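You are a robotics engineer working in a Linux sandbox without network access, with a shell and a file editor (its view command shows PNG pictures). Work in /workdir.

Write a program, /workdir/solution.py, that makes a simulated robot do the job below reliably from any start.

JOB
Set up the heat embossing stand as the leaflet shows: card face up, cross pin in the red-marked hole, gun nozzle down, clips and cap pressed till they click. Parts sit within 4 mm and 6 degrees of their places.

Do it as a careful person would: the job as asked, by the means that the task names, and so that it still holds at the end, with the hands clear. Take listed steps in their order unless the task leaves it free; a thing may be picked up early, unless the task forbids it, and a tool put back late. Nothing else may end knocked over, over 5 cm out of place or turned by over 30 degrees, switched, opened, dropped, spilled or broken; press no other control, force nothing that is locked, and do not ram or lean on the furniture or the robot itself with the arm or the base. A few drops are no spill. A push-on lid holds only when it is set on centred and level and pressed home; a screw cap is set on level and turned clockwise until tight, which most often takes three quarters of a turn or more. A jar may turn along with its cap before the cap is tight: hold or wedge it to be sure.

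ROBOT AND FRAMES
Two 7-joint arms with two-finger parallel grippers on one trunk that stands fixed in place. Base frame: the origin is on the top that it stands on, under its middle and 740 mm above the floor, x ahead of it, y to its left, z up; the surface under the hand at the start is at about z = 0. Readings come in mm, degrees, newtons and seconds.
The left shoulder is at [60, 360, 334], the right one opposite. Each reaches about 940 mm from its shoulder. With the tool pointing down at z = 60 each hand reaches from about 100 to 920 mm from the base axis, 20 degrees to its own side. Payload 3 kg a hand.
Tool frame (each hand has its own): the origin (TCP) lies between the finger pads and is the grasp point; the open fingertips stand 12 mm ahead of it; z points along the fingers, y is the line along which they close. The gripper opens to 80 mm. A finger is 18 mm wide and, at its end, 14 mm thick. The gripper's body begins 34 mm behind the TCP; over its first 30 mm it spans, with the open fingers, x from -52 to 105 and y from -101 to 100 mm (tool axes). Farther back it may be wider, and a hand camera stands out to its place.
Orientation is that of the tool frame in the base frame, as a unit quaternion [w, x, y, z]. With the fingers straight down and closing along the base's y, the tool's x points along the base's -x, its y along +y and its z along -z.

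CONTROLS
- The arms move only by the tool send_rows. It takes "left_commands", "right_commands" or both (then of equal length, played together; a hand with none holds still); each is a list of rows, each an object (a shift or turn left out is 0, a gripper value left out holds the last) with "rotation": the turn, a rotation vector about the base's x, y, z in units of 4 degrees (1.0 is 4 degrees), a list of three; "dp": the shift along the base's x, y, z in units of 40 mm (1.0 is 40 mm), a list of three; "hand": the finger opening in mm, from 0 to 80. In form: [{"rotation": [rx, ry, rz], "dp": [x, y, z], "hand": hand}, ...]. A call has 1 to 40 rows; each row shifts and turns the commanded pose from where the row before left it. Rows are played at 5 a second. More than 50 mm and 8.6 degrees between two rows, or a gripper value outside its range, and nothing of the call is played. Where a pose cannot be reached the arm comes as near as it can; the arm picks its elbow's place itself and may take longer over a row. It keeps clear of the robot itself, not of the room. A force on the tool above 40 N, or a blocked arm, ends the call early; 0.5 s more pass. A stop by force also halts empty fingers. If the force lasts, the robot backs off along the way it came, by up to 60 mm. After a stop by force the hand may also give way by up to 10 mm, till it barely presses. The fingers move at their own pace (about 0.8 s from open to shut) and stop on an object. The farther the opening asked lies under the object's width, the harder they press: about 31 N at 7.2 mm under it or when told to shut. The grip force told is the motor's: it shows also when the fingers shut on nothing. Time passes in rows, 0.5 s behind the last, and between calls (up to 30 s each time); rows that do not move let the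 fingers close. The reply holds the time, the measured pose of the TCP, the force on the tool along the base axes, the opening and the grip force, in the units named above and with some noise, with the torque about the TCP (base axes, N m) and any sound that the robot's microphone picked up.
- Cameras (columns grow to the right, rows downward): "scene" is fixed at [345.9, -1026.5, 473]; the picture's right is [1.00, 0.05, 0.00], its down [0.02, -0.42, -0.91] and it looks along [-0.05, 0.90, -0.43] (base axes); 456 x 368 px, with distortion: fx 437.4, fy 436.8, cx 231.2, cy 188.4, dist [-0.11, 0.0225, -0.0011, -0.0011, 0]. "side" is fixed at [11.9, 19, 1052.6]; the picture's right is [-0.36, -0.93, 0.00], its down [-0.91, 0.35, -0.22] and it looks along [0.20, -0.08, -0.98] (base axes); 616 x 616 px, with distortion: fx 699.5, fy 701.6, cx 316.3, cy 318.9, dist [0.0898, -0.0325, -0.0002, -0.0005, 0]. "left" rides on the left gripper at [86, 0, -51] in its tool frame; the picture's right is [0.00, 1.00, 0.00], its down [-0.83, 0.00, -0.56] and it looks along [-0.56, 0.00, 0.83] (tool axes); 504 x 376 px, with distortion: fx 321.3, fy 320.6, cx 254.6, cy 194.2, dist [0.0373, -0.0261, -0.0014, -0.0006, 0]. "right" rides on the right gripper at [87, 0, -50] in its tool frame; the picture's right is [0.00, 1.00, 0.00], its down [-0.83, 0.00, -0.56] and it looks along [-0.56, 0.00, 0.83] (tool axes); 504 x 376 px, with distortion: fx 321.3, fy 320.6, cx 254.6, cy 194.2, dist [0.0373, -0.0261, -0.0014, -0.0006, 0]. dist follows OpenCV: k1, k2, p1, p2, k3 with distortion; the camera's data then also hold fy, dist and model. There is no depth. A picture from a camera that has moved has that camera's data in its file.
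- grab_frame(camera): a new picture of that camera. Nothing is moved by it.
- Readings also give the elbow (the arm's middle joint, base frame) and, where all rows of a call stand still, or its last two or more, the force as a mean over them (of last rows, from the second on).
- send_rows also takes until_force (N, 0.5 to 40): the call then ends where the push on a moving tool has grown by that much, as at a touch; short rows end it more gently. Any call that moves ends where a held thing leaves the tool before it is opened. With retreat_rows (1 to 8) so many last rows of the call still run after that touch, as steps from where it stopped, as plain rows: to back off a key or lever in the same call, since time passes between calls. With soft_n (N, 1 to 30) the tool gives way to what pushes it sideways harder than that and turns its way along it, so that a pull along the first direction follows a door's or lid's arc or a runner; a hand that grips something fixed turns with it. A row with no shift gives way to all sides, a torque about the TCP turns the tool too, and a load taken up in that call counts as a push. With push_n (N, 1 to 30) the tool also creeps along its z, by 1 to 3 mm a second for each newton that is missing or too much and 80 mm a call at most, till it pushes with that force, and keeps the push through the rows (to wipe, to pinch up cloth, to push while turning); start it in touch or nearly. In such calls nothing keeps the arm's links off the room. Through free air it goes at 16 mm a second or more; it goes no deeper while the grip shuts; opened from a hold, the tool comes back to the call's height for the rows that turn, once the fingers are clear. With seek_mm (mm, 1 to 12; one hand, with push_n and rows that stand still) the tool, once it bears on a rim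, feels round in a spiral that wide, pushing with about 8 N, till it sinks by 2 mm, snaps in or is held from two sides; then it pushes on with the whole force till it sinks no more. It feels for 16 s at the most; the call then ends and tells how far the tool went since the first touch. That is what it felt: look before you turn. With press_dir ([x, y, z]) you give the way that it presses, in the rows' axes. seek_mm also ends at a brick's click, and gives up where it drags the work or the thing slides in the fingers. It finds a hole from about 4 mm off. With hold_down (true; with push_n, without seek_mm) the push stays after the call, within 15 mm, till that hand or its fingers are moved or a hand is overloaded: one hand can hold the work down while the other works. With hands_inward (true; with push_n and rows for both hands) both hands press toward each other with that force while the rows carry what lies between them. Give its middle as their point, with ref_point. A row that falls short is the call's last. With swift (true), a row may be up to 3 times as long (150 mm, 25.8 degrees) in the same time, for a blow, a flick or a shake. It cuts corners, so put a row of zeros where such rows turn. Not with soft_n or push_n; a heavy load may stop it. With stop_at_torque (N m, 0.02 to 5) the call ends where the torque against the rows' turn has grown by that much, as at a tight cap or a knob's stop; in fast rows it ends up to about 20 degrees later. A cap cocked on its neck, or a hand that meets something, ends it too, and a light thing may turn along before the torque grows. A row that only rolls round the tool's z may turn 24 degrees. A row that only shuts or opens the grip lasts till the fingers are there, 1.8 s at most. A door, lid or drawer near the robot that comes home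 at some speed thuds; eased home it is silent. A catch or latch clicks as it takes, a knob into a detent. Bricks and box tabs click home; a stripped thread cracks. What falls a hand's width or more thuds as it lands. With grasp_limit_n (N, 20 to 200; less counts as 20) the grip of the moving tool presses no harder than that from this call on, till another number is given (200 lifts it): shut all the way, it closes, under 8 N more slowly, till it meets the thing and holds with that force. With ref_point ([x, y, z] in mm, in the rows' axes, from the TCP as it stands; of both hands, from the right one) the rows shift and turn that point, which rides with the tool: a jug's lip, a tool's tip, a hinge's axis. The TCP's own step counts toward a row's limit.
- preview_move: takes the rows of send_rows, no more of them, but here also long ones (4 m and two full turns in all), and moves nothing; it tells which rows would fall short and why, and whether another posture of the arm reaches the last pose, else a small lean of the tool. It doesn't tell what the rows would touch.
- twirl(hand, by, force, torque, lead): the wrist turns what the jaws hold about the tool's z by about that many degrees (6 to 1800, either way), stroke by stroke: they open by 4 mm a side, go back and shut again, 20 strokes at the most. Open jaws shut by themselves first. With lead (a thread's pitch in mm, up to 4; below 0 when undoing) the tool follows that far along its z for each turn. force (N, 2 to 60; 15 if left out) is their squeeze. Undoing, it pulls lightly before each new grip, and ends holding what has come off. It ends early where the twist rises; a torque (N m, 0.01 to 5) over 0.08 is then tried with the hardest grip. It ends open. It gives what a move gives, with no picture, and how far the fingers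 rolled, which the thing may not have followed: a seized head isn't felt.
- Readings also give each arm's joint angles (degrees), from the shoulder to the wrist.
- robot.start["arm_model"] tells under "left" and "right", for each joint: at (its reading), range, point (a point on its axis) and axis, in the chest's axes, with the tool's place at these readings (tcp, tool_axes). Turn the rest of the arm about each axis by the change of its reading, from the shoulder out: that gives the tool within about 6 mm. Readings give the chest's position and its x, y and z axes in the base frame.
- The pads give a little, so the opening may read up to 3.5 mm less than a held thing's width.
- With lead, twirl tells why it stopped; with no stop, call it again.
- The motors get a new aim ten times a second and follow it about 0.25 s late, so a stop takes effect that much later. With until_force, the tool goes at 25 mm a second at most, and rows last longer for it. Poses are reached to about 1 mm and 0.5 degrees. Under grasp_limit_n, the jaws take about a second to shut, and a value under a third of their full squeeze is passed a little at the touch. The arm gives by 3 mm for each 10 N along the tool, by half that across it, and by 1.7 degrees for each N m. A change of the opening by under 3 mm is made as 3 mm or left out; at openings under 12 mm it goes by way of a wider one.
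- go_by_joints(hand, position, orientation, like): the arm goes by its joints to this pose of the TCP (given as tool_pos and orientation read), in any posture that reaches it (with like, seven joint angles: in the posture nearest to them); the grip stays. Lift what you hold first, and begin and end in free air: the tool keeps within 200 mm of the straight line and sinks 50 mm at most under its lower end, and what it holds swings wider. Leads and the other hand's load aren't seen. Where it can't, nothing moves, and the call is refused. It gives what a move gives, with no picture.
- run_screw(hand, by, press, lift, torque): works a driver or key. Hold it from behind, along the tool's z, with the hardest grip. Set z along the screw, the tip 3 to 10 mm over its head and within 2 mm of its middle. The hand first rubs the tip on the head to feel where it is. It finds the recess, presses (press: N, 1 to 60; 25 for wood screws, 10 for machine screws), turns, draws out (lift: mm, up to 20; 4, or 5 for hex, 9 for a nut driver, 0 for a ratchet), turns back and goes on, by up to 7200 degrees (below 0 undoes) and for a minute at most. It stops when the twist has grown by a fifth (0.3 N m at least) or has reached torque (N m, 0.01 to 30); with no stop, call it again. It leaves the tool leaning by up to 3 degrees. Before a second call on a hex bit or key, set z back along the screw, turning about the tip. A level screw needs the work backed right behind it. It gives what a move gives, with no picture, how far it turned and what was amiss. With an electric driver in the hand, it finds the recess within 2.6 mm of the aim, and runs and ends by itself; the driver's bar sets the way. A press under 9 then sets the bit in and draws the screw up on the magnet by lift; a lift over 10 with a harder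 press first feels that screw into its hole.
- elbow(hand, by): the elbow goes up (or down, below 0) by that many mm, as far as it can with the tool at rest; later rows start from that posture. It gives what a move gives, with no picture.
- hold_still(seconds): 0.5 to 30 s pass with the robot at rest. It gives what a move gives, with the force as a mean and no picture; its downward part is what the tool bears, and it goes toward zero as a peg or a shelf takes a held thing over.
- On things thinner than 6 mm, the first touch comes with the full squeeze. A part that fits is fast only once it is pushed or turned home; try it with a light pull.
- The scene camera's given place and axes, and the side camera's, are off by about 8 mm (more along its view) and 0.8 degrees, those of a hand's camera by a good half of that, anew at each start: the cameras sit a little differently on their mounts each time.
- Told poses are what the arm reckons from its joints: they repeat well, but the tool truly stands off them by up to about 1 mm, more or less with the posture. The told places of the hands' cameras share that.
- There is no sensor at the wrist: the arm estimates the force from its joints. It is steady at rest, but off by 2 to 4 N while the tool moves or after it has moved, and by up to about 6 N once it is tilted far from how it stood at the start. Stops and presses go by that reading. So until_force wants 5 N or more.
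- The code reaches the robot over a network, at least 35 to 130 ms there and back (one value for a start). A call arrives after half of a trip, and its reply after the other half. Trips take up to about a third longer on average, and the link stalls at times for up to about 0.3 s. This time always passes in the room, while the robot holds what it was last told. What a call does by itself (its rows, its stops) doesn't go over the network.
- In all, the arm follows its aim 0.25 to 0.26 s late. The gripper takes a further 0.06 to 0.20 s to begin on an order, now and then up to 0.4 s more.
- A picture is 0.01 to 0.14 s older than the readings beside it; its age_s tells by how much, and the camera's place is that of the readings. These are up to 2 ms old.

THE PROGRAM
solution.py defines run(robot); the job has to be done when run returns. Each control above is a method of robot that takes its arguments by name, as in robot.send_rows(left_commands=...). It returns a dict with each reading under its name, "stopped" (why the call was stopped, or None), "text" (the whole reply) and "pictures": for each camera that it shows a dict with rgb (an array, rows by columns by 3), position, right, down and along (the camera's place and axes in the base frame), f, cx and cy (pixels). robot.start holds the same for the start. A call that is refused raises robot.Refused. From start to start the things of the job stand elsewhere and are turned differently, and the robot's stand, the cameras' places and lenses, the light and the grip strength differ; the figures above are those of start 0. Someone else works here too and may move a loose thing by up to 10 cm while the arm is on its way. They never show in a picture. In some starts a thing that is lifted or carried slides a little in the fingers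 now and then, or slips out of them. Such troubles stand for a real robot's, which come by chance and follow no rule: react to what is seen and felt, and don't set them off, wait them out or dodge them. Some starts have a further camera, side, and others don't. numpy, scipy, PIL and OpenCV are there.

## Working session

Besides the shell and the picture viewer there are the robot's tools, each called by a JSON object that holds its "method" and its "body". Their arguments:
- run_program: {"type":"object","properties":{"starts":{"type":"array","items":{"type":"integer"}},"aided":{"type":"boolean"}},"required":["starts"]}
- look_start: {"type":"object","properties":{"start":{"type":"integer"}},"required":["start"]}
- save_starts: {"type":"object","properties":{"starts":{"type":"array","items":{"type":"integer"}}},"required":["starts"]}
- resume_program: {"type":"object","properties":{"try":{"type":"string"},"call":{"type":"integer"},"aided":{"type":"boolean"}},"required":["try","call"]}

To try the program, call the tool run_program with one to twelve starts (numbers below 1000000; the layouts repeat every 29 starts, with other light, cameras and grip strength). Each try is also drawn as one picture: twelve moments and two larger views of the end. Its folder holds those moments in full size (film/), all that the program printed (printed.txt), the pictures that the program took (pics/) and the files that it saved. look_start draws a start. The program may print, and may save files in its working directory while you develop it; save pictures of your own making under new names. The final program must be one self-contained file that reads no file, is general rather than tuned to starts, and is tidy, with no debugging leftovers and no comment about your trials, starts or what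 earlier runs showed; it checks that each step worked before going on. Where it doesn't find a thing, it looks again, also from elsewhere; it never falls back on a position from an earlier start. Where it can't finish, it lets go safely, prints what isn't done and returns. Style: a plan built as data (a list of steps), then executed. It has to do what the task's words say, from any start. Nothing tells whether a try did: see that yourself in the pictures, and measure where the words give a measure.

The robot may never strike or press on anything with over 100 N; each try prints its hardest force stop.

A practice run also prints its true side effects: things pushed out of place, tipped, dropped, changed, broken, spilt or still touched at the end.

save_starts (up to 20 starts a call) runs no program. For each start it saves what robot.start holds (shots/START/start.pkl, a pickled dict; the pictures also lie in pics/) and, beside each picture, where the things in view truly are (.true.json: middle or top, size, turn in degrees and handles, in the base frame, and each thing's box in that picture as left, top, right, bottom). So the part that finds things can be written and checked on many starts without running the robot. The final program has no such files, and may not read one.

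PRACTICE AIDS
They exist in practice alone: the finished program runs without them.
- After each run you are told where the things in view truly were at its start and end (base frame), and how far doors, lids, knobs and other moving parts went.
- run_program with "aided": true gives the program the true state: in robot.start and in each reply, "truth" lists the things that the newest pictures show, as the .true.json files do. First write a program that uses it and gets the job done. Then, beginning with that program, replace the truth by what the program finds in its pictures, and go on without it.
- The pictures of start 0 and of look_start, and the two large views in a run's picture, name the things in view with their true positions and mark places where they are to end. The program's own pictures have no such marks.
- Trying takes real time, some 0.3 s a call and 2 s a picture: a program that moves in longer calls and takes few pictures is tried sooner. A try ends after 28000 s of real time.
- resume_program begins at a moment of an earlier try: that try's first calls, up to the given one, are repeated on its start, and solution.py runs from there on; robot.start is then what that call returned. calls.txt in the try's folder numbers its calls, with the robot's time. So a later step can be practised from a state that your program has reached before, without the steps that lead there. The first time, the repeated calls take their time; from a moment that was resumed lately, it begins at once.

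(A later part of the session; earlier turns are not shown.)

```bash
cd /workdir && cat src/c_vision.py src/d_finding.py
```

```text
# ---------------------------------------------------------------- pictures

PAINTS = {"purple": (94, 78, 98), "wood": (136, 117, 88), "black": (49, 46, 47), "slate": (63, 63, 64),
          "steel": (112, 104, 106), "silver": (123, 120, 124), "white": (150, 144, 141),
          "red": (122, 45, 40), "copper": (135, 78, 60), "orange": (145, 88, 48),
          "gold": (150, 118, 62), "teal": (60, 112, 117)}


def hues(colours):
    """Two opponent hues and the brightness, all as logarithms."""
    red, green, blue = np.moveaxis(np.log(np.asarray(colours, np.float32) + 8), -1, 0)
    return np.stack([red - green, green - blue, (red + green + blue) / 3], -1)


def lookup(image, pixels):
    pixels = np.asarray(pixels, np.float32)
    return cv2.remap(image, pixels[..., 0], pixels[..., 1], cv2.INTER_LINEAR, borderMode=cv2.BORDER_REPLICATE)


@dataclass(eq=False)
class Mount:
    """How a hand camera truly sits, in the frame that it is told to have."""
    pose: np.ndarray = field(default_factory=lambda: np.eye(4))


class View:
    """One picture of a hand camera."""

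    def __init__(self, picture, gap, mount):
        self.image = picture["rgb"].astype(np.float32)
        axes = np.transpose([picture["right"], picture["down"], picture["along"]])
        self.told = frame(Rotation.from_matrix(axes).as_matrix(), picture["position"])
        self.focal = np.array([picture["f"], picture.get("fy", picture["f"])])
        self.centre = np.array([picture["cx"], picture["cy"]])
        self.lens = picture.get("dist", [0] * 5)
        self.tool, self.gap, self.mount = self.told @ inverse(CAMERA), gap, mount
        self.fingers = Body(fingers(gap + 3.5), self.tool)

    @property
    def camera(self):
        return self.told @ self.mount.pose

    @property
    def eye(self):
        return self.camera[:3, 3]

    def scale(self, point):
        """Pixels for each mm at a point."""
        return self.focal[0] / max(distance(self.eye, point), 80)

    def project(self, points):
        """The pixels of points, and whether they lie within the picture."""
        x, y, depth = np.moveaxis(carry(inverse(self.camera), points), -1, 0)
        x, y = x / np.maximum(depth, 1), y / np.maximum(depth, 1)
        k1, k2, p1, p2, k3 = self.lens
        square = np.minimum(x * x + y * y, 1.5)
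        scale = 1 + square * (k1 + square * (k2 + square * k3))
        pixels = np.stack([x * scale + 2 * p1 * x * y + p2 * (square + 2 * x * x),
                           y * scale + 2 * p2 * x * y + p1 * (square + 2 * y * y)], -1) * self.focal + self.centre
        size = np.array(self.image.shape[1::-1])
        return pixels, (depth > 25) & (square < 1.5) & ((pixels > 3) & (pixels < size - 4)).all(-1)

    def sees(self, points, body=None, others=()):
        """Which points are in the picture and hidden neither by their own body nor by others."""
        eye = self.eye
        seen = self.project(points)[1]
        if not seen.any():
            return seen
        seen &= ~self.fingers.hides(points, eye, 1.0)
        if body:
            seen &= ~body.hides(points, eye, -0.2)
        for other in others:
            ray = unit(other.middle - eye)
            if distance(points - eye, (points - eye) @ ray[:, None] * ray).min() < 1.6 * other.shape.radius:
                seen &= ~other.hides(points, eye, -0.1)
        return seen

    @cached_property
    def tones(self):
        """The hues of the picture, freed of the light that falls on the board and the table."""
        tones = hues(cv2.GaussianBlur(self.image, (0, 0), 0.8))
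        purple, wood = hues(PAINTS["purple"]), hues(PAINTS["wood"])
        cast = np.zeros(3)
        for width in (0.2, 0.12):
            masks = [distance(tones[..., :2] - cast[:2], paint[:2]) < width for paint in (purple, wood)]
            light = np.where(masks[0][..., None], tones - purple, tones - wood)
            ground = masks[0] | masks[1]
            if ground.mean() > 0.03:
                cast = np.median(light[ground], 0)
        ground &= tones[..., 2] > cast[2] + purple[2] - 0.6
        small = cv2.resize(np.dstack([light - cast, np.ones(ground.shape)]) * ground[..., None], None,
                           fx=0.125, fy=0.125, interpolation=cv2.INTER_AREA)
        small = cv2.resize(cv2.GaussianBlur(small, (0, 0), 3), ground.shape[::-1])
        return (tones - cast - small[..., :3] / (small[..., 3:] + 0.03)).astype(np.float32)

    @cached_property
    def paints(self):
        """For each paint, how much every pixel looks like it."""
        found = {}
        for name, colour in PAINTS.items():
            tone = hues(colour)
            spread = 0.09 + 0.16 * np.hypot(*tone[:2])
            found[name] = 1 / (1 + np.square(np.square((self.tones - tone) / [spread, spread, 0.45]).sum(-1) / 2))
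        best = np.max([found[name] for name in ("gold", "copper", "red", "wood")], 0)
        for name in ("gold", "copper", "red"):
            found[name] *= found[name] / best
        return {name: image.astype(np.float32) for name, image in found.items()}

    def trace(self, points, tangents):
        """Pixels of edge points, their normals there, and pixels moved for each mm that a point moves."""
        pixels = self.project(points)[0]
        normals = unit(self.project(points + 0.1 * tangents)[0] - pixels)[:, ::-1] * [1, -1]
        across = unit(np.cross(tangents, points - self.eye))
        return pixels, normals, across * dot(self.project(points + 0.1 * across)[0] - pixels, normals)[:, None] * 10

    def edges(self, body, others=()):
        """The points and tangents of the body's edges that show here, and what each counts."""
        points, tangents, outer = body.shape.contour(carry(inverse(body.pose), self.eye))
        points, tangents = carry(body.pose, points), tangents @ body.pose[:3, :3].T
        seen = self.sees(points, body, others)
        return points[seen], tangents[seen], np.where(outer, 1, 0.5)[seen]

    def search(self, pixels, normals, reach):
        """How far along its normal the best edge lies from each pixel, and how clear it is."""
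        steps = np.arange(-reach - 2, reach + 2.01, 0.5)
        line = pixels[:, None] + steps[:, None] * normals[:, None]
        along = normals[:, None, ::-1] * [1, -1]
        profile = sum(lookup(self.image, line + side * along) for side in (-1.2, 0, 1.2)) / 3
        window = (profile[:, 2:] + profile[:, 1:-1] + profile[:, :-2]) / 3
        contrast, steps = distance(window[:, 4:], window[:, :-4]), steps[4:-4]
        peaks = (contrast[:, 1:-1] >= contrast[:, 2:]) & (contrast[:, 1:-1] >= contrast[:, :-2])
        clearness = contrast[:, 1:-1] / np.sqrt(profile[:, 4:-4].mean(-1) + 10)
        best = np.argmax(peaks * np.tanh(clearness / SAT) * np.exp(-np.square(steps / reach)), 1)
        rows = np.arange(len(best))
        before, peak, after = (contrast[rows, best + k] for k in range(3))
        offsets = steps[best] + np.clip(0.25 * (before - after) / np.minimum(before - 2 * peak + after, -1e-6),
                                        -0.25, 0.25)
        return offsets, peaks[rows, best] * np.clip((clearness[rows, best] - 0.5) / 1.5, 0, 1)


# ---------------------------------------------------------------- fitting edges

MODEL_ERROR = 0.35
SAT = 3


def levers(points, slopes, pivot):
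    """Pixels that edge points move for each mm of shift and each degree of turn about a pivot."""
    return np.c_[slopes, np.radians(np.cross(points - pivot, slopes))]


def solve(rows, offsets, weights, prior, done, scale):
    """The robust least-squares step; prior holds the inverse spreads, done the way gone so far."""
    step = np.zeros(rows.shape[1])
    stiffness = prior.T @ prior
    for widen in (3, 2, 1.4, 1, 1):
        weighted = rows.T * weights / (1 + np.square((offsets - rows @ step) / (scale * widen)))
        step = np.linalg.solve(weighted @ rows + stiffness, weighted @ offsets - stiffness @ done)
    return step


def fit(body, views, spread, others=(), reach=6, axes=np.eye(3), pivot=None):
    """Move a body onto the edges in the views; spread says how far it may shift and turn."""
    pivot = body.middle if pivot is None else pivot
    prior = np.kron(np.eye(2), axes.T) * (2 / np.array(spread, float))[:, None]
    done = np.zeros(6)
    for span in (reach, reach, reach / 2, 0.7, 0.3):
        columns = []
        for view in views:
            points, tangents, counts = view.edges(body, others)
            if len(points):
                scale = view.scale(body.middle)
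                spots, normals, slopes = view.trace(points, tangents)
                offsets, clear = view.search(spots, normals, round(1.6 + span * scale))
                noise = np.hypot(0.95, MODEL_ERROR * scale)
                columns.append((levers(points, slopes, pivot) / noise, offsets / noise, clear * counts))
        if not columns:
            break
        step = solve(*map(np.concatenate, zip(*columns)), prior, done, 0.5 + span / 5)
        body = body.moved(shift(step[:3]) @ turn(step[3:], pivot))
        pivot, done = pivot + step[:3], done + step
    return body


def paint_share(view, points, paints):
    """How well each point shows its paint."""
    pixels = view.project(points)[0][None]
    return sum((lookup(view.paints[paint], pixels)[0] * (paints == paint) for paint in set(paints)), 0 * pixels[0, :, 0])


def agreement(body, views, others=()):
    """How well the views bear out the body's edges and its paints, from 0 to 1."""
    edges = expected = 0
    shares, shown = np.zeros((2, len(body.points)))
    skin, paints = body.points, body.shape.skin[1]
    for view in views:
        points, tangents, counts = view.edges(body, others)
        if len(points):
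            noise = 1.2 * np.hypot(0.95, MODEL_ERROR * view.scale(body.middle))
            offsets, clear = view.search(*view.trace(points, tangents)[:2], round(noise + 1))
            edges += counts @ (clear * np.exp(-np.square(offsets / noise)))
            expected += counts.sum()
            seen = view.sees(skin, body, others) & (paints != "")
            if seen.any():
                shares[seen] += paint_share(view, skin[seen], paints[seen])
                shown += seen
    worst = min((shares[paints == paint].sum() + 1.5) / (shown[paints == paint].sum() + 5) for paint in set(paints))
    return edges / (expected + 4) * min(1, worst / 0.3) ** 0.5


# ---------------------------------------------------------------- calibrating the hand cameras

def pad_edges(gap):
    """Edges of the dark finger pads in the tool frame: points, tangents, and directions into the pad."""
    run = np.linspace(0, 1, 8)[:, None]
    found = []
    for side in (1, -1):
        corner = (PAD_CORNER + gap / 2 * Y) * [1, side, 1]
        found += [(corner - (1 + 6 * run) * side * Y, side * Y, -Z), (corner - (1 + 8 * run) * Z, Z, -side * Y)]
    return [np.vstack([np.broadcast_to(edge[k], (8, 3)) for edge in found]) for k in range(3)]


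def finger_view(views):
    """A view in which the fingers stay and their changing background is averaged away."""
    view = View.__new__(View)
    view.__dict__.update(views[0].__dict__)
    view.image = np.median([each.image for each in views], 0).astype(np.float32)
    return view


def find_fingers(view):
    """Shift the camera's mount till the pads lie where the picture shows them."""
    points, _, inward = pad_edges(view.gap)
    brightness = np.log(cv2.GaussianBlur(view.image.mean(-1), (0, 0), 1.2) + 10)
    for step, count in ((1, 20), (0.25, 6)):
        shifts = step * np.array(list(itertools.product(range(-count, count + 1), repeat=3)))
        score = 0
        for point, into in zip(points, inward):
            outside, inside = (lookup(brightness, view.project(
                carry(view.tool, point + side * step * into) - shifts @ view.camera[:3, :3].T)[0].reshape(-1, 2 * count + 1, 2))
                for side in (-1, 1))
            score = score + np.minimum(outside - inside, 0.8).ravel()
        view.mount.pose = view.mount.pose @ shift(shifts[np.argmax(score)])


def calibrate(base, views):
    """Fit the base and the mounts of the cameras together; the finger pads anchor each mount."""
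    mounts = list({view.mount: None for view in views})
    pads = [finger_view([view for view in views if view.mount is mount]) for mount in mounts]
    prior = np.diag([0.01, 0.01, 0.01, 50, 50, 0.01] + ([0.1] * 3 + [2] * 3) * len(mounts))
    done = np.zeros(len(prior))
    for pixels in (10, 7, 5, 3, 2, 2):
        columns = []
        for view in views + pads:
            if view in pads:
                points, tangents, _ = pad_edges(view.gap)
                points, tangents, counts = carry(view.tool, points), tangents @ view.tool[:3, :3].T, 20
            else:
                points, tangents, counts = view.edges(base)
            if len(points):
                spots, normals, slopes = view.trace(points, tangents)
                offsets, clear = view.search(spots, normals, min(pixels, 3) if view in pads else pixels)
                rows = np.zeros((len(points), len(mounts) + 1, 6))
                rows[:, 0] = levers(points, slopes, base.middle) * (view not in pads)
                rows[:, 1 + mounts.index(view.mount)] = -levers(points, slopes, view.eye) @ np.kron(
                    np.eye(2), view.camera[:3, :3])
                columns.append((rows.reshape(len(points), -1), offsets, clear * counts))
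        step = solve(*map(np.concatenate, zip(*columns)), prior, done, 0.2 + pixels / 6)
        done += step
        base = base.moved(shift(step[:3]) @ turn(step[3:6], base.middle))
        for mount, change in zip(mounts, step[6:].reshape(-1, 6)):
            mount.pose = mount.pose @ shift(change[:3]) @ turn(change[3:])
    return base


# ---------------------------------------------------------------- finding things

CELL = 3
WORKTOP = (np.array([30, -620]), np.array([690, 540]))


def floor_height(floors, points):
    """The height of the table, the board or the base's plate under each point."""
    heights = np.zeros(len(points))
    for floor in floors:
        plate = floor.shape.prisms[0]
        within = (np.abs(carry(inverse(floor.pose), points)[:, :2]) < plate.half[:2]).all(1)
        heights[within] = np.maximum(heights[within], floor.pose[2, 3] + plate.heights[1])
    return heights


def set_on(floors, body):
    points = body.points
    return body.moved(shift(Z * np.max(floor_height(floors, points) - points[:, 2])))


def seen_from_above(views, region, height, paints):
    """Maps of how much the level at this height looks like each paint, and the map's points."""
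    x, y = np.meshgrid(*(np.arange(low, high, CELL) for low, high in zip(*region)), indexing="ij")
    points = np.dstack([x, y, np.full(x.shape, height)]).astype(float)
    maps, total = {paint: 0 for paint in paints}, 1e-3
    for view in views:
        pixels, seen = view.project(points)
        if seen.any():
            seen[seen] = view.sees(points[seen])
            weight = seen * unit(view.eye - points)[..., 2] ** 6
            total = total + weight
            for paint in paints:
                maps[paint] = maps[paint] + weight * lookup(view.paints[paint], pixels)
    return {paint: np.float32(image / total + 0 * x) for paint, image in maps.items()}, points


def stencil(body):
    """For each paint, a filter that answers to the body's look from above."""
    count = int(np.abs(body.points[:, :2]).max() / CELL) + 4
    x, y = np.meshgrid(*[np.arange(-count, count + 1.0) * CELL] * 2, indexing="ij")
    back = inverse(body.pose)
    below, eye = carry(back, np.c_[x.ravel(), y.ravel(), np.full(x.size, -300)]), carry(back, 1e6 * Z)
    shown = np.full(x.size, "-", object)
    for prism in sorted(body.shape.prisms, key=lambda p: carry(body.pose, p.middle + p.half[2] * Z)[2]):
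        shown[prism.hides(below, eye, 0.35 * prism.bevel)] = prism.paint
    shown = shown.reshape(x.shape)
    inside = shown != "-"
    rim = cv2.dilate(np.uint8(inside), np.ones((7, 7), np.uint8)) > cv2.dilate(np.uint8(inside), None)
    return {paint: np.float32((shown == paint) / inside.sum() - 0.6 * (shown == paint).sum() / inside.sum() * rim / rim.sum())
            for paint in set(shown[inside]) - {None}}


def likely_places(shape, lean, yaws, views, region=WORKTOP, others=(), count=4):
    """The bodies of this shape, leaning so and about at the board's height, that best match by colour."""
    body = Body(shape, turn(lean * Y) @ shift(-shape.middle))
    body = body.moved(shift(Z * (6 - body.points[:, 2].min())))
    widest = max(shape.prisms, key=lambda p: p.half[0] * p.half[1])
    height = max(carry(body.pose, widest.middle + end * widest.half[2] * Z)[2] for end in (1, -1))
    maps, points = seen_from_above(views, region, height, {p.paint for p in shape.prisms} - {None})
    scores = np.array([sum(cv2.filter2D(maps[paint], -1, kernel, borderType=cv2.BORDER_REPLICATE)
                           for paint, kernel in stencil(body.moved(turn(yaw * Z))).items()) for yaw in yaws])
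    for other in others:
        gaps = other.gap(points.reshape(-1, 3) * [1, 1, 0] + other.middle * Z)
        scores[:, gaps.reshape(points.shape[:2]) < 8] = -1
    found = []
    for _ in range(count):
        k, i, j = np.unravel_index(np.argmax(scores), scores.shape)
        found.append(body.moved(shift(points[i, j] * [1, 1, 0]) @ turn(yaws[k] * Z)))
        alike = np.abs((yaws - yaws[k] + 180) % 360 - 180) < 50
        scores[np.ix_(alike, np.abs(np.arange(scores.shape[1]) - i) < 6, np.abs(np.arange(scores.shape[2]) - j) < 6)] = -1
    return found


def measure(guess, leans, views, floors, others, reach=6):
    """The best explanation of the views near a guess, resting flat if that will do, and its score."""
    def levelled(body):
        axis = body.pose[:3, 2]
        rest = np.radians(min(leans, key=lambda lean: abs(lean - angle(axis, Z))))
        wanted = np.cos(rest) * Z + np.sin(rest) * unit(axis * [1, 1, 0] + 1e-6 * X)
        return body.moved(turn(swing(axis, wanted), body.middle))

    def rated(body, spread, reach, bonus=0):
        body = fit(body, views, spread, others, reach)
        return body, agreement(body, views, others) * (1 + bonus)

    views = [view for view in views if view.project(guess.middle)[1]]
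    views = sorted(views, key=lambda view: distance(view.eye, guess.middle))[:5]
    free = (8, 8, 8, 15, 15, 15)
    found = [rated(guess, free, reach)]
    flat = set_on(floors, levelled(guess))
    drop = flat.points[:, 2].min() - floor_height(floors, flat.points)
    if drop.max() > 3 and found[0][1] > 0.2:
        downhill = unit((flat.points[drop > 3].mean(0) - flat.middle) * [1, 1, 0])
        for tilt in np.array([0.5, 1]) * min(35, 900 / guess.shape.radius):
            found.append(rated(set_on(floors, flat.moved(turn(tilt * np.cross(Z, downhill), flat.middle))), free, reach))
    level = levelled(max(found, key=lambda each: each[1])[0])
    found.append(rated(level, (3, 3, 3, 0.01, 0.01, 5), 3, 0.04))
    found.append(rated(set_on(floors, level), (3, 3, 0.01, 0.01, 0.01, 5), 3, 0.08))
    return max(found, key=lambda each: each[1])


def search(shape, leans, views, floors, others, region=WORKTOP):
    """The best match for a shape anywhere in the region, and its score."""
    found, things = [(None, 0)], [other for other in others if other not in floors]
    for lean in leans:
        plain = lean % 180 == 0 and all(prism.round for prism in shape.prisms)
        yaws = np.arange(0, 360, 360 if plain else min(15, 500 / shape.radius))
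        for guess in likely_places(shape, lean, yaws, views, region, things, 5):
            body, score = measure(set_on(floors, guess), leans, views, floors, others, 8)
            if all(thing.gap(body.middle[None]) > 2 for thing in things):
                found.append((body, score))
    return max(found, key=lambda each: each[1])
```

```bash
cd /workdir && cat src/e_arm.py src/f_scene.py
```

```text
# ---------------------------------------------------------------- moving an arm

def posture(side, tools):
    """For tool poses, about how an arm with its elbow up stands: its reach and its three wrist joints."""
    shoulder, axis = np.array([60, 360 * side, 334]), tools[..., :3, 2]
    flange = wrist = tools[..., :3, 3] - 212 * axis
    for _ in range(4):
        out, reach = unit(wrist - shoulder), distance(wrist, shoulder)
        normal = unit(np.cross(Z, out))
        droop = (np.arccos(np.clip((reach ** 2 + 47600) / (786 * reach), -1, 1)) + 0.21)[..., None]
        forearm = np.cos(droop) * out - np.sin(droop) * np.cross(out, normal)
        back = unit(dot(forearm, axis)[..., None] * axis - forearm + 0.7 * np.cross(normal, axis))
        wrist = flange + 88 * back
    spin = side * np.degrees(np.arctan2(dot(back, tools[..., :3, 1]), dot(back, tools[..., :3, 0])))
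    bend = np.degrees(np.arctan2(-dot(forearm, back), dot(forearm, axis)))
    return reach, angle(np.cross(axis, back), normal), bend, (spin + 225) % 360 - 180


def strain(value, easy, limit):
    """Nothing while a value is easy, rising to one at its limit, and endless beyond."""
    share = np.maximum((value - easy) / (limit - easy), 0)
    return np.where(share > 1, np.inf, share ** 2)


def awkwardness(side, tools):
    reach, roll, bend, spin = posture(side, tools)
    return (2 * strain(reach, 560, 705) + 3 * strain(reach, 380, 250) + 2 * strain(roll, 40, 150)
            + 3 * strain(bend, 25, -24) + strain(np.abs(spin), 0, 156)
            + 2 * strain(angle(tools[..., :3, 2], -Z), 0, 100))


def line(start, end, length=45, degrees=8, twist=0):
    """Poses from start to end in even steps, with so many whole extra turns about the tool's z."""
    bow = swing(start[:3, 2], end[:3, 2])
    roll = turn_between(turn(bow) @ start, end) @ end[:3, 2] + 360 * twist
    count = int(max(distance(start[:3, 3], end[:3, 3]) / length, np.hypot(np.linalg.norm(bow), roll) / degrees)) + 1
    return [frame((turn(share * bow) @ start @ turn(share * roll * Z))[:3, :3],
                  start[:3, 3] + share * (end[:3, 3] - start[:3, 3])) for share in np.arange(1, count + 1) / count]


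def sweep(side, start, end):
    """The line from start to end that keeps the last joint of the wrist within its range."""
    def excursion(poses):
        return np.abs(np.unwrap(posture(side, np.array([start] + poses))[3], period=360)).max()

    return min((line(start, end, twist=twist) for twist in (0, 1, -1)), key=excursion)


def backed(tool, length):
    return tool @ shift(-length * Z)


def near(a, b, length, degrees):
    return distance(a[:3, 3], b[:3, 3]) < length and np.linalg.norm(turn_between(a, b)) < degrees


class Arm:
    """One arm with its hand and camera."""

    def __init__(self, robot, name):
        self.robot, self.name, self.side = robot, name, SIDES[name]
        self.mount, self.load, self.clicks, self.shunned = Mount(), None, 0, []
        self.parking = frame(DOWN[:3, :3], [480, 420 * self.side, 480])
        self.bias, self.looks = np.zeros(3), 0
        self.read(robot.start)
        self.view(robot.start)

    def read(self, reply):
        w, x, y, z = reply[self.name + "_orientation"]
        self.pose = frame(Rotation.from_quat([x, y, z, w]).as_matrix(), reply[self.name + "_tool_pos"] + self.bias)
        self.gap = reply[self.name + "_finger_gap"]
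        self.joints = reply[self.name + "_joint angles"]
        return reply

    def view(self, reply):
        """The reply's picture; its place also shows the bias of the tool's told position."""
        view = View(reply["pictures"][self.name], self.gap, self.mount)
        self.looks += 1
        change = (view.tool[:3, 3] - self.pose[:3, 3]) / self.looks
        self.bias, self.pose = self.bias + change, shift(change) @ self.pose
        return view

    def look(self):
        self.send([{}] * 2)
        return self.view(self.robot.grab_frame(camera=self.name))

    def rows(self, poses):
        return [{"dp": ((b[:3, 3] - a[:3, 3]) / 40).tolist(), "rotation": (turn_between(a, b) / 4).tolist()}
                for a, b in zip([self.pose] + poses, poses)]

    def send(self, rows, **options):
        """Play rows; tell whether the call was stopped."""
        try:
            reply = self.read(self.robot.send_rows(**{self.name + "_commands": rows}, **options))
        except self.robot.Refused as refusal:
            raise Trouble(f"the {self.name} arm refused a move ({refusal})") from refusal
        self.clicks += any(sound in str(reply.get("heard")) for sound in ("snap", "click"))
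        if self.load and self.gap < self.load.kind.width - 6:
            part, self.load = self.load, None
            part.last_seen, part.body = self.pose[:3, 3], None
            raise Trouble(f"the {part.name} has left the fingers")
        return reply["stopped"] is not None

    def reaches(self, poses):
        """Whether the arm can follow these poses from where it is."""
        rows = self.rows(poses[::-len(poses) // 39][::-1])
        try:
            reply = self.robot.preview_move(**{self.name + "_commands": rows})
        except self.robot.Refused:
            return False
        return not any("would fall short" in key for key in reply)

    def follow(self, poses, opening=None):
        """Go through free air."""
        rows = self.rows(poses)
        if opening:
            rows[0]["hand"] = float(opening)
        for first in range(0, len(rows), 40):
            if self.send(rows[first:first + 40]):
                raise Trouble(f"the {self.name} arm was stopped on its way")
        if not near(self.pose, poses[-1], 4, 2) and near(self.pose, poses[-1], 30, 10):
            self.send(self.rows(line(self.pose, poses[-1], 10)) + [{}])
        if not near(self.pose, poses[-1], 6, 3):
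            raise Trouble(f"the {self.name} arm fell short")

    def settle(self, pose, tip):
        """Come to rest at a pose close by, as exactly as the arm can at this point of the tool's frame."""
        for within in np.arange(0.4, 0.9, 0.07):
            if near(self.pose @ shift(tip), pose @ shift(tip), within, within):
                return
            rows = self.rows(line(self.pose, pose, 10, 3))
            self.send(rows + [{}])

    def feel(self, pose, step=2.0, force=7):
        """Go straight toward a pose till something is touched; tell whether it was."""
        return self.send(self.rows(line(self.pose, pose, max(step, distance(self.pose[:3, 3], pose[:3, 3]) / 39))),
                         until_force=force)

    def wiggle(self, axes):
        """Bear lightly along the third axis and circle a little, so that a part held up on a rim drops in."""
        pressed = shift(2 * axes[:, 2]) @ self.pose
        self.send(self.rows([shift(radius * axes @ [np.cos(phase), np.sin(phase), 0])
                             @ turn(0.6 * radius * np.sin(1.5 * phase) * axes[:, 2], pressed[:3, 3]) @ pressed
                             for radius in (0.7, 1.4) for phase in np.arange(10) * np.pi / 5] + [pressed]),
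                  until_force=20)

    def press(self, direction, step=1.0):
        """Push along a direction till a click is heard or the force stops the arm, then ease off."""
        start, clicks = self.pose, self.clicks
        for depth in np.arange(2 * step, 24, 2 * step):
            if self.send([{"dp": (step / 40 * direction).tolist()}] * 2):
                return
            if self.clicks > clicks:
                break
        lead = depth - (self.pose[:3, 3] - start[:3, 3]) @ direction
        self.send([{"dp": (-lead / 40 * direction).tolist()}, {}])

    def open(self, opening):
        self.load = None
        self.send([{"hand": float(min(opening, 80))}] + [{}] * 2)

    def shut(self, squeeze=200):
        self.send([{"hand": 0.0}] + [{}] * 3, grasp_limit_n=squeeze)

    def aimed(self, point, heading, tilt, length):
        """The tool pose that shows a point in the middle of the picture, from so far."""
        tool = turn(heading * Z) @ turn(tilt * Y) @ DOWN
        return shift(point - carry(tool @ CAMERA, length * Z)) @ tool


# ---------------------------------------------------------------- what is known of the worktop

FOUND = 0.36


@dataclass(eq=False)
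class Part:
    """A thing of the kit, where it is, and the pictures taken since it came there."""
    name: str
    kind: Kind
    body: Body = None
    views: list = field(default_factory=list)
    in_hand: np.ndarray = None
    last_seen: np.ndarray = None
    placed: bool = False
    clicked: bool = False

    def lose(self):
        if self.body:
            self.last_seen = self.body.middle
        self.body, self.views = None, []


def redness(points, views, body):
    """How much redder than green these points of a body show."""
    points = carry(body.pose, points)
    seen = [lookup(view.image, view.project(points)[0][None])[0, view.sees(points, body)] for view in views]
    red, green, _ = np.vstack(seen + [np.ones((1, 3))]).sum(0)
    return np.log(red / green)


def patch(x, y, z):
    return np.array(list(itertools.product(x, y, z)), float)


def card_facing(body, views):
    """The card's pose with its copper hexagon toward its -y."""
    half = patch(range(-18, 19), range(-28, -9), [3])
    return max((Body(CARD, body.pose @ turn(spin * Z)) for spin in (0, 180)), key=lambda b: redness(half, views, b))


def red_band(body, views, height):
    return redness(patch([-10], range(-7, 8), np.arange(-2, 3) + height), views, body)


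def column_facing(body, views):
    """The column's pose with its red band toward its -x."""
    return max((Body(COLUMN, body.pose @ turn(spin * Z)) for spin in (0, 90, 180, 270)),
               key=lambda b: max(red_band(b, views, height) for height in HOLES))


class Scene:
    """Both arms, the parts, and all else that is in the way."""

    def __init__(self, robot):
        self.arms = [Arm(robot, name) for name in SIDES]
        self.parts = {name: Part(name, kind) for key, kind in KINDS.items()
                      for name in (["first clip", "second clip"] if key == "clip" else [key])}
        self.base = Part("base", None)
        self.board, self.fixtures, self.region = None, [], WORKTOP

    @property
    def floors(self):
        return [self.board, self.base.body]

    def others(self, part=None):
        """The things on the board other than this part."""
        return [each.body for each in (self.base, *self.parts.values()) if each.body and each is not part]

    def obstacles(self, part=None):
        return ROOM + self.fixtures + self.others(part)

    def find_stand(self, views):
        """Find the board, the base and the leaflet, and calibrate the cameras on the base."""
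        yaws = np.arange(-10, 10.1, 1)
        self.board = set_on([], likely_places(BOARD, 0, yaws, views, count=1)[0])
        base = calibrate(search(BASE, [0], views, [self.board], [])[0], views)
        if agreement(base, views) < 0.25:
            raise Trouble("the base was not found")
        self.base.body = base
        self.board = fit(self.board, views, (8, 8, 0.01, 0.01, 0.01, 2), [base])
        foot = set_on([], likely_places(LEAFLET_FOOT, 0, yaws, views, count=1)[0])
        self.fixtures = [self.board, Body(LEAFLET, foot.pose @ turn(-LEAFLET_SLOPE * Y))]
        if foot.middle[0] > base.middle[0]:
            self.region = (WORKTOP[0], np.array([foot.middle[0] + 10, WORKTOP[1][1]]))

    def find_at_start(self, part, views):
        """Find a part as it is laid out, and note the rest that it lies on."""
        if part.kind.rest is BLOCK:
            corners = self.board.points[:, :2]
            body, score = search(Shape(COLUMN.prisms + BLOCK.prisms), [0], views, [self.board], self.others(part),
                                 (corners.min(0) + 20, corners.max(0) - 20))
            self.note(part, body, score, views)
        if not part.body:
            self.find(part, views, [self.board], self.region)
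        if part.body and part.kind.rest:
            pose = part.body.pose
            ahead = pose[:3, 0] if pose[2, 2] > 0.7 else pose[:3, 2]
            self.fixtures.append(Body(part.kind.rest, frame(
                turn(np.degrees(np.arctan2(ahead[1], ahead[0])) * Z)[:3, :3], [*pose[:2, 3], BOARD.bounds[1][2]])))

    def find(self, part, views, floors, region):
        others = self.others(part)
        self.note(part, *search(part.kind.shape, part.kind.leans, views, floors, others, region), views)

    def note(self, part, body, score, views):
        """Take a match for the part if it is good enough."""
        facing = {CARD: card_facing, COLUMN: column_facing}.get(part.kind.shape, lambda body, views: body)
        part.body, part.views = (facing(body, views), list(views)) if score > FOUND else (None, [])

    def refine(self, part, view):
        """Measure a resting part anew with a closer view; forget its place if it is not there."""
        others = self.others(part)
        for views in (part.views + [view], [view]):
            body, _ = measure(part.body, part.kind.leans, views, self.floors, others, 5)
            if agreement(body, [view], others) > FOUND:
                part.body, part.views = body, views
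                return
        part.lose()
        raise Trouble(f"the {part.name} is not where it was")

    def missing(self, view):
        """The loose parts that this view should show well and does not."""
        found = []
        for part in self.parts.values():
            if part.body and not part.placed and distance(part.body.middle, view.eye) < 300:
                others, points = self.others(part), part.body.points
                if view.sees(points, None, others).mean() > 0.7:
                    if agreement(fit(part.body, [view], [4] * 6, others, 4), [view], others) < FOUND / 2:
                        found.append(part)
        return found

    def confirm(self, part, view):
        """Measure a part that was just set down; it lies where it was left unless the view says otherwise."""
        others = self.others(part)
        stayed = fit(part.body, [view], (1.5, 1.5, 1, 2, 2, 2), others, 3)
        self.refine(part, view)
        if agreement(stayed, [view], others) > 0.85 * agreement(part.body, [view], others):
            part.body = stayed

    def take_up_play(self, part, views):
        if part.kind.play:
            part.body = fit(part.body, views, part.kind.play, self.others(part), 3, pivot=part.body.pose[:3, 3])

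    def track(self, view):
        """Measure the stand again, so that it is known as this hand sees it now."""
        before = self.base.body
        self.base.body = fit(before, [view], (1, 1, 0.7, 0.05, 0.05, 0.7), self.others(self.base), 3)
        for part in self.parts.values():
            if part.placed:
                part.body = part.body.moved(self.base.body.pose @ inverse(before.pose))
                self.take_up_play(part, [view])

    def follow_load(self, arm):
        arm.load.body = Body(arm.load.kind.shape, arm.pose @ arm.load.in_hand)

    def measure_load(self, arm, view):
        """Measure how the part sits in the fingers, where it may have slid."""
        self.follow_load(arm)
        part, others = arm.load, self.others(arm.load)
        fits = [fit(part.body, [view], spread, others, reach, arm.pose[:3, :3], arm.pose[:3, 3])
                for spread, reach in (((1, 0.5, 0.7, 0.7, 2, 0.7), 3), ((5, 0.5, 5, 1, 10, 1), 8))]
        scores = np.array([agreement(body, [view], others) for body in fits]) * [1.1, 1]
        part.body = fits[np.argmax(scores)]
        part.in_hand = inverse(arm.pose) @ part.body.pose
```

```bash
cd /workdir && cat src/g_planning.py src/h_skills.py
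```

```text
# ---------------------------------------------------------------- planning grips and paths

STAND_OFF = 45
PLAY_TO_TAKE, PLAY_TO_LEAVE = 14, 8
REGRIP = 6


@dataclass(eq=False)
class Place:
    """Where a part goes: its pose on a host, and from how far it goes there along which of its own axes."""
    host: Part
    pose: np.ndarray
    travel: float = 15
    way: tuple = (0, 0, -1)
    clicks: bool = False
    slack: float = 1.8
    beyond: float = 2
    stride: float = 1.5
    leeway: float = 3.2

    @property
    def goal(self):
        return self.host.body.pose @ self.pose if self.host else self.pose

    @property
    def direction(self):
        return self.goal[:3, :3] @ self.way

    def holds(self, part):
        """Whether the part, as last measured, sits here."""
        off, middle, spins = inverse(self.goal) @ part.body.pose, part.kind.shape.middle, part.kind.spins
        spin = np.degrees(np.arctan2(off[1, 0], off[0, 0]))
        return (distance(carry(off, middle), middle) < self.leeway and angle(off[:3, 2], Z) < 3.5 + self.leeway / 2
                and np.abs((spin - np.array(spins) + 180) % 360 - 180).min() < 5.1)

    def on_way(self, part):
        """Whether the part is somewhere on the last straight stretch to this place."""
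        off = carry(inverse(self.goal) @ part.body.pose, part.kind.shape.middle) - part.kind.shape.middle
        return np.linalg.norm(np.cross(off, self.way)) < 8 and -self.travel < off @ self.way < 10


def resting_place(pose):
    return Place(None, pose, way=tuple(-pose[2, :3]))


@dataclass(eq=False)
class Leg:
    """One grip on a part: the arm, the tool's pose where it takes the part, and where it leaves it."""
    arm: Arm
    taking: np.ndarray
    leaving: np.ndarray
    grip: np.ndarray
    place: Place


def room(tools, points, needs, obstacles, enough=20):
    """For each tool pose, the room to spare round each point that rides on the tool, up to enough."""
    spots = carry(np.reshape(tools, (-1, 4, 4)), points).reshape(-1, 3)
    reach = enough + needs.max()
    gaps = np.full(len(spots), reach, float)
    for body in obstacles:
        close = body.close(spots, reach)
        if len(close):
            gaps[close] = np.minimum(gaps[close], body.gap(spots[close]))
    return gaps.reshape(-1, len(points)) - needs


def crowding(tools, gap, obstacles):
    """For each tool pose, a cost for the hand's nearness to obstacles, endless where it would touch."""
    points, needs = hand_points(round(gap))
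    costs = np.full(len(tools), np.inf)
    likely = np.flatnonzero(room(tools, points[::23], needs[::23], obstacles, 1).min(1) >= 0)
    for some in np.array_split(likely, len(likely) // 300 + 1):
        spare = room(tools[some], points, needs, obstacles, 8)
        costs[some] = np.where(spare.min(1) < 0, np.inf, strain(spare[:, needs > 2].min(1), 8, -1))
    return costs


def stances(scene, part, pose, play, lead):
    """For each arm and grip, the best tool pose at the part in this pose, and its cost.

    The hand must have room there, on its way off along the fingers, and where it is led in from.
    """
    kind = part.kind
    spins = np.array([turn(spin * Z) for spin in kind.spins])
    tools = pose @ spins @ np.array([grip for grip, _ in kind.grips])[:, None]
    costs = np.array([awkwardness(arm.side, tools) for arm in scene.arms])
    for cost, arm in zip(costs, scene.arms):
        for other, extra in [(backed(arm.pose, -STAND_OFF), -0.6)] + [(bad, 3) for bad in arm.shunned]:
            cost += extra * np.exp(-np.square((tools - other) / [0.5, 0.5, 0.5, 60]).sum((-1, -2)))
    body = Body(kind.shape, pose)
    for moved, weight, more in ((tools, 1, [body]), (backed(tools, STAND_OFF / 2), 0.01, [body]),
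                                (backed(tools, STAND_OFF), 0.01, [body]), (shift(lead) @ tools, 0.3, [])):
        usable = np.isfinite(costs).any(0)
        costs[:, usable] += weight * crowding(moved[usable], kind.width + play, scene.obstacles(part) + more)
    best = np.argmin(costs, 2)
    return costs.min(2), tools[np.arange(len(tools)), best]


def free_places(scene, part):
    """Ways to set a part down on the two emptiest spots of the board."""
    low, high = BOARD.bounds
    spots = carry(scene.board.pose, patch(np.arange(low[0] + 50, high[0] - 40, 15),
                                          np.arange(low[1] + 50, high[1] - 40, 15), [high[2]]))
    things = scene.others(part) + scene.fixtures[1:] + ROOM[1:]
    space = np.min([body.gap(spots + 8 * Z) for body in things], 0).clip(0, 130)
    space += 0.25 * np.minimum(spots[:, 0], 330) - 0.05 * np.abs(spots[:, 1])
    places = []
    for _ in range(2):
        spot = spots[np.argmax(space)]
        space[distance(spots, spot) < 150] = -np.inf
        for lean in part.kind.leans:
            for yaw in range(0, 360, 360 if lean == 0 and len(part.kind.spins) > 2 else 45):
                pose = shift(spot) @ turn(yaw * Z) @ turn(lean * Y) @ shift(-part.kind.shape.middle)
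                body = set_on([scene.board], Body(part.kind.shape, pose))
                if min(thing.gap(body.points).min() for thing in things) > 10:
                    places.append(resting_place(body.pose))
    return places


def best_leg(scene, part, place):
    """The next grip that brings a part toward its place, by way of a free spot if need be."""
    def leaving(place):
        return stances(scene, part, place.goal, PLAY_TO_LEAVE, -place.travel * place.direction)

    def joint(a, b):
        return a[0] + b[0] + [cost for _, cost in part.kind.grips]

    start, end = stances(scene, part, part.body.pose, PLAY_TO_TAKE, 20 * Z), leaving(place)
    options = [(joint(start, end), end, place)]
    if options[0][0].min() > REGRIP:
        spots = {spot: leaving(spot) for spot in free_places(scene, part)}
        last = {spot: joint(there, end).min() + REGRIP for spot, there in spots.items()}
        for spot, there in spots.items():
            rest = min([last[spot]] + [joint(there, spots[other]).min() + REGRIP + last[other] for other in spots])
            options.append((joint(start, there) + rest, there, spot))
    costs, there, place = min(options, key=lambda option: option[0].min())
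    if np.isinf(costs.min()):
        raise Trouble(f"no grip on the {part.name} leaves the hand enough room")
    index = np.unravel_index(np.argmin(costs), costs.shape)
    return Leg(scene.arms[index[0]], start[1][index], there[1][index], part.kind.grips[index[1]][0], place)


def route(scene, arm, start, end, gap, part=None, in_hand=None):
    """A path up, across and down, as low as the things on the way allow."""
    points, needs = hand_points(round(gap))
    if part:
        load = carry(in_hand, part.kind.shape.skin[0])
        points, needs = np.vstack([points, load]), np.r_[needs, [3] * len(load)]
    obstacles = scene.obstacles(part)
    direct = line(start, end, 8, 3)
    if len(direct) < 4 and room(direct, points, needs, obstacles).min() >= 0:
        return line(start, end)
    low = min(start[2, 3], end[2, 3])
    for bulge, height in itertools.product((0, 80), np.arange(low, 500, 20)):
        up, over = (shift(max(height - pose[2, 3], 0) * Z) @ pose for pose in (start, end))
        across = sweep(arm.side, up, over)
        across = [shift(bulge * np.sin(np.pi * (k + 1) / len(across)) * X * min(1, len(across) / 12)) @ pose
                  for k, pose in enumerate(across)] if bulge else across
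        probes = [pose for a, b in zip([up] + across, across) for pose in line(a, b, 16)]
        if room([up] + probes, points, needs, obstacles).min() > 14:
            return [pose for a, b in zip([start, up] + across, [up] + across + [end]) for pose in line(a, b)]
    raise Trouble(f"the {arm.name} hand has no free path")


# ---------------------------------------------------------------- getting about and looking

OVERVIEW = {"left": [(400, 290, 20), (400, 60, 20), (240, 100, 34), (260, 300, 34)],
            "right": [(400, -400, 20), (400, -170, 20), (240, -70, 34), (260, -270, 34)]}


def park(scene, arm):
    if not near(arm.pose, arm.parking, 30, 20):
        arm.follow(route(scene, arm, arm.pose, arm.parking, arm.gap))


def make_way(scene, arm):
    for other in scene.arms:
        if other is not arm:
            park(scene, other)


def travel(scene, arm, pose, opening=None):
    """Bring a hand and its load to a pose, with the other arm out of the way."""
    make_way(scene, arm)
    load = (arm.load, arm.load.in_hand) if arm.load else ()
    arm.follow(route(scene, arm, arm.pose, pose, max(arm.gap, opening or 0), *load), opening)


def look_from(scene, arm, pose):
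    travel(scene, arm, pose, 80)
    return arm.look()


def overview(scene):
    """Pictures of the whole worktop from above."""
    return [look_from(scene, arm, arm.aimed([x, y, 400], 0, tilt, 0))
            for arm in scene.arms for x, y, tilt in OVERVIEW[arm.name]]


def look_round(scene, point, length=260, count=2):
    """Pictures of a point from well different sides."""
    ways = list(itertools.product(range(0, 360, 30), (5, 20, 35)))
    tools = np.array([[arm.aimed(point, heading, tilt, length) for heading, tilt in ways] for arm in scene.arms])
    costs = np.array([awkwardness(arm.side, poses) + 0.5 * near(arm.pose, arm.parking, 30, 20)
                      + np.where(room(poses, *hand_points(80), scene.obstacles()).min(1) > 18, 0, np.inf)
                      for arm, poses in zip(scene.arms, tools)])
    rays = (tools @ CAMERA)[..., :3, 2]
    views = []
    while len(views) < count and np.isfinite(costs.min()):
        index = np.unravel_index(np.argmin(costs), costs.shape)
        views.append(look_from(scene, scene.arms[index[0]], tools[index]))
        costs += 3 * np.exp(-np.square(angle(rays, rays[index]) / 25))
    return views


def survey(scene):
    """Calibrate the hand cameras and find everything."""
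    views = overview(scene)
    for arm in scene.arms:
        find_fingers(finger_view([view for view in views if view.mount is arm.mount]))
    middle = likely_places(BASE, 0, np.arange(0, 360, 4), views, count=1)[0].middle
    for arm in scene.arms[::-1]:
        views += [look_from(scene, arm, arm.aimed(middle, heading * arm.side, tilt, 330))
                  for heading, tilt in ((-50, 10), (50, 20))]
    scene.find_stand(views)
    for part in scene.parts.values():
        scene.find_at_start(part, views)
    return views


def relocate(scene, part):
    """Look for a part round the point where it was last, then everywhere."""
    part.lose()
    if part.last_seen is not None:
        spot = np.array([*part.last_seen[:2], 10])
        scene.find(part, look_round(scene, spot, 340, 3), scene.floors,
                   (spot[:2] - 160, np.minimum(spot[:2] + 160, scene.region[1])))
    if not part.body:
        scene.find(part, overview(scene), scene.floors, scene.region)
    if not part.body:
        raise Trouble(f"the {part.name} was not found")


# ---------------------------------------------------------------- taking and placing

NUDGES = np.array([(0, 0), (0, 0), (0, 1), (0, -1), (1, 0), (-1, 0), (0, 2), (0, -2), (1, 1), (-1, -1), (1, -1), (-1, 1)])


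def feasible(scene, part, leg):
    """Whether the arm can go through with a leg; the end that it cannot reach is shunned from now on."""
    arm, before = leg.arm, backed(leg.taking, STAND_OFF)
    hover = shift(-leg.place.travel * leg.place.direction) @ leg.leaving
    make_way(scene, arm)
    path = route(scene, arm, arm.pose, before, 80) + line(before, leg.taking)
    if not arm.reaches(path):
        arm.shunned.append(leg.taking)
        return False
    path += route(scene, arm, leg.taking, hover, part.kind.width, part, inverse(leg.grip)) + line(hover, leg.leaving)
    if not arm.reaches(path):
        arm.shunned.append(leg.leaving)
        return False
    return True


def approach(scene, part, place):
    """Plan a leg and look at the part from just before the grip, till plan and picture agree."""
    looked, doubted = None, []
    for _ in range(14):
        leg = best_leg(scene, part, place)
        arm, before = leg.arm, backed(leg.taking, STAND_OFF)
        if not feasible(scene, part, leg):
            continue
        if looked is arm and near(arm.pose, before, 12, 12):
            return leg
        travel(scene, arm, before, min(80, part.kind.width + 30))
        looked, view = arm, arm.look()
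        scene.refine(part, view)
        for other in scene.missing(view):
            if other not in doubted + [part]:
                print(f"The {other.name} seems to have been moved.")
                looked, doubted = None, doubted + [other]
                relocate(scene, other)
    raise Trouble(f"no arm reaches the {part.name} and its place")


def take(scene, part, leg):
    arm, kind = leg.arm, part.kind
    arm.follow(line(arm.pose, backed(leg.taking, STAND_OFF)) * 2, min(80, kind.width + PLAY_TO_TAKE))
    for rest, step in ((5, 5), (0, 2), (0, 2)):
        if not near(arm.pose, leg.taking, 0.7, 0.7):
            touched = arm.feel(backed(leg.taking, rest), step)
    if touched and not near(arm.pose, leg.taking, 2, 2):
        arm.shunned.append(leg.taking)
        raise Trouble(f"the hand touched something on its way to the {part.name}")
    arm.shut(kind.squeeze)
    if not kind.width - 4 < arm.gap < kind.width + 2.5:
        raise Trouble(f"the fingers shut to {arm.gap:.0f} mm, which does not fit the {part.name}")
    held = inverse(arm.pose) @ leg.taking
    centred = shift(-held[1, 3] * Y) @ turn(swing(held[:3, 1], Y), held[:3, 3]) @ held
    arm.load, part.in_hand, part.views = part, centred @ inverse(leg.grip), []
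    part.placed = part.clicked = False


def feel_home(arm, home, place):
    """Go on toward the tool's pose at the place while there is headway; tell how far short it ends."""
    direction, before = place.direction, np.inf
    across = unit(np.cross(direction, [0.9, 0.1, 0.1]))
    for _ in range(10):
        left = (home[:3, 3] - arm.pose[:3, 3]) @ direction
        arm.feel(shift((left + place.beyond) * direction) @ arm.pose, force=7 if np.isinf(before) else 10)
        short = (home[:3, 3] - arm.pose[:3, 3]) @ direction
        if short < place.slack or short > before - 1:
            break
        before = short
        arm.wiggle(np.c_[across, np.cross(direction, across), direction])
    return short


def put(scene, part, leg):
    """Bring the part to its place and feel it home, with small nudges while it is held up short."""
    arm, place, clicks = leg.arm, leg.place, leg.arm.clicks
    spin = inverse(place.goal) @ leg.leaving @ inverse(leg.grip)
    tip = np.ptp(part.kind.shape.bounds, axis=0) / 2 * place.way

    def tool_at(depth, nudge=(0, 0)):
        return shift(depth * place.direction) @ place.goal @ shift([*nudge, 0]) @ spin @ inverse(part.in_hand)

    def draw_back():
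        depth = (arm.pose[:3, 3] - tool_at(0)[:3, 3]) @ place.direction
        arm.follow(line(arm.pose, shift(-(depth + place.travel) * place.direction) @ arm.pose, 8))

    scene.follow_load(arm)
    if place.on_way(part):
        draw_back()
    travel(scene, arm, tool_at(-place.travel))
    for nudge in NUDGES * place.stride:
        view = arm.look()
        scene.measure_load(arm, view)
        if place.host:
            scene.track(view)
        if not near(tool_at(0), leg.leaving, 40, 30):
            raise Trouble(f"the {part.name} has slid too far in the fingers")
        arm.settle(tool_at(-place.travel, nudge), carry(part.in_hand, part.kind.shape.middle + tip))
        short = feel_home(arm, tool_at(0, nudge), place)
        if short < place.slack:
            break
        draw_back()
    else:
        raise Trouble(f"the {part.name} is held up {short:.0f} mm short of its place")
    if place.clicks and arm.clicks == clicks:
        arm.press(place.direction)
    part.clicked = arm.clicks > clicks
    let_go(scene, arm)


def let_go(scene, arm):
    """Open the fingers a little and draw them off."""
    if arm.load:
        scene.follow_load(arm)
    arm.open(arm.gap + PLAY_TO_LEAVE + 1)
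    arm.follow(line(arm.pose, backed(arm.pose, STAND_OFF), 10))


def put_back(scene, part, leg):
    """Return a part to where it was taken from; failing that, lower it till it touches something."""
    arm = leg.arm
    try:
        put(scene, part, replace(leg, leaving=leg.taking, place=resting_place(leg.taking @ inverse(leg.grip))))
    except Trouble:
        if arm.load:
            arm.feel(shift(-arm.pose[2, 3] * Z) @ arm.pose)
        let_go(scene, arm)


def move(scene, part, place):
    """Carry a part one leg toward its place and look where it has come to rest."""
    leg = approach(scene, part, place)
    try:
        take(scene, part, leg)
        put(scene, part, leg)
    except Trouble:
        if leg.arm.load:
            put_back(scene, part, leg)
        else:
            let_go(scene, leg.arm)
        raise
    check(scene, part, leg.place, leg.arm.look())


def check(scene, part, place, view):
    """Measure a part that has been set down; if it seems to be off its place, look from other sides too."""
    if not place.host:
        return scene.refine(part, view)
    scene.track(view)
    scene.confirm(part, view)
    if not place.holds(part):
        for view in look_round(scene, part.body.middle, 240):
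            scene.refine(part, view)


def press_home(scene, part, place):
    """Press on top of a part with the shut fingers."""
    top = part.kind.shape.bounds[1][2] + FINGERTIP
    tools = np.array([part.body.pose @ shift(top * Z) @ turn(heading * Z) @ DOWN for heading in ROUND])
    costs = np.array([awkwardness(arm.side, tools) for arm in scene.arms]) + crowding(tools, 0, scene.obstacles(part))
    if np.isinf(costs.min()):
        raise Trouble(f"there is no room to press the {part.name}")
    index = np.unravel_index(np.argmin(costs), costs.shape)
    arm, tool = scene.arms[index[0]], tools[index[1]]
    travel(scene, arm, backed(tool, STAND_OFF))
    arm.shut()
    arm.feel(backed(tool, -4), 3)
    clicks = arm.clicks
    for step in (1.0, 2.5, 4.0):
        if arm.clicks == clicks:
            arm.press(place.direction, step)
    part.clicked = arm.clicks > clicks
    arm.follow(line(arm.pose, backed(tool, STAND_OFF), 10), 50)
    check(scene, part, place, arm.look())
```

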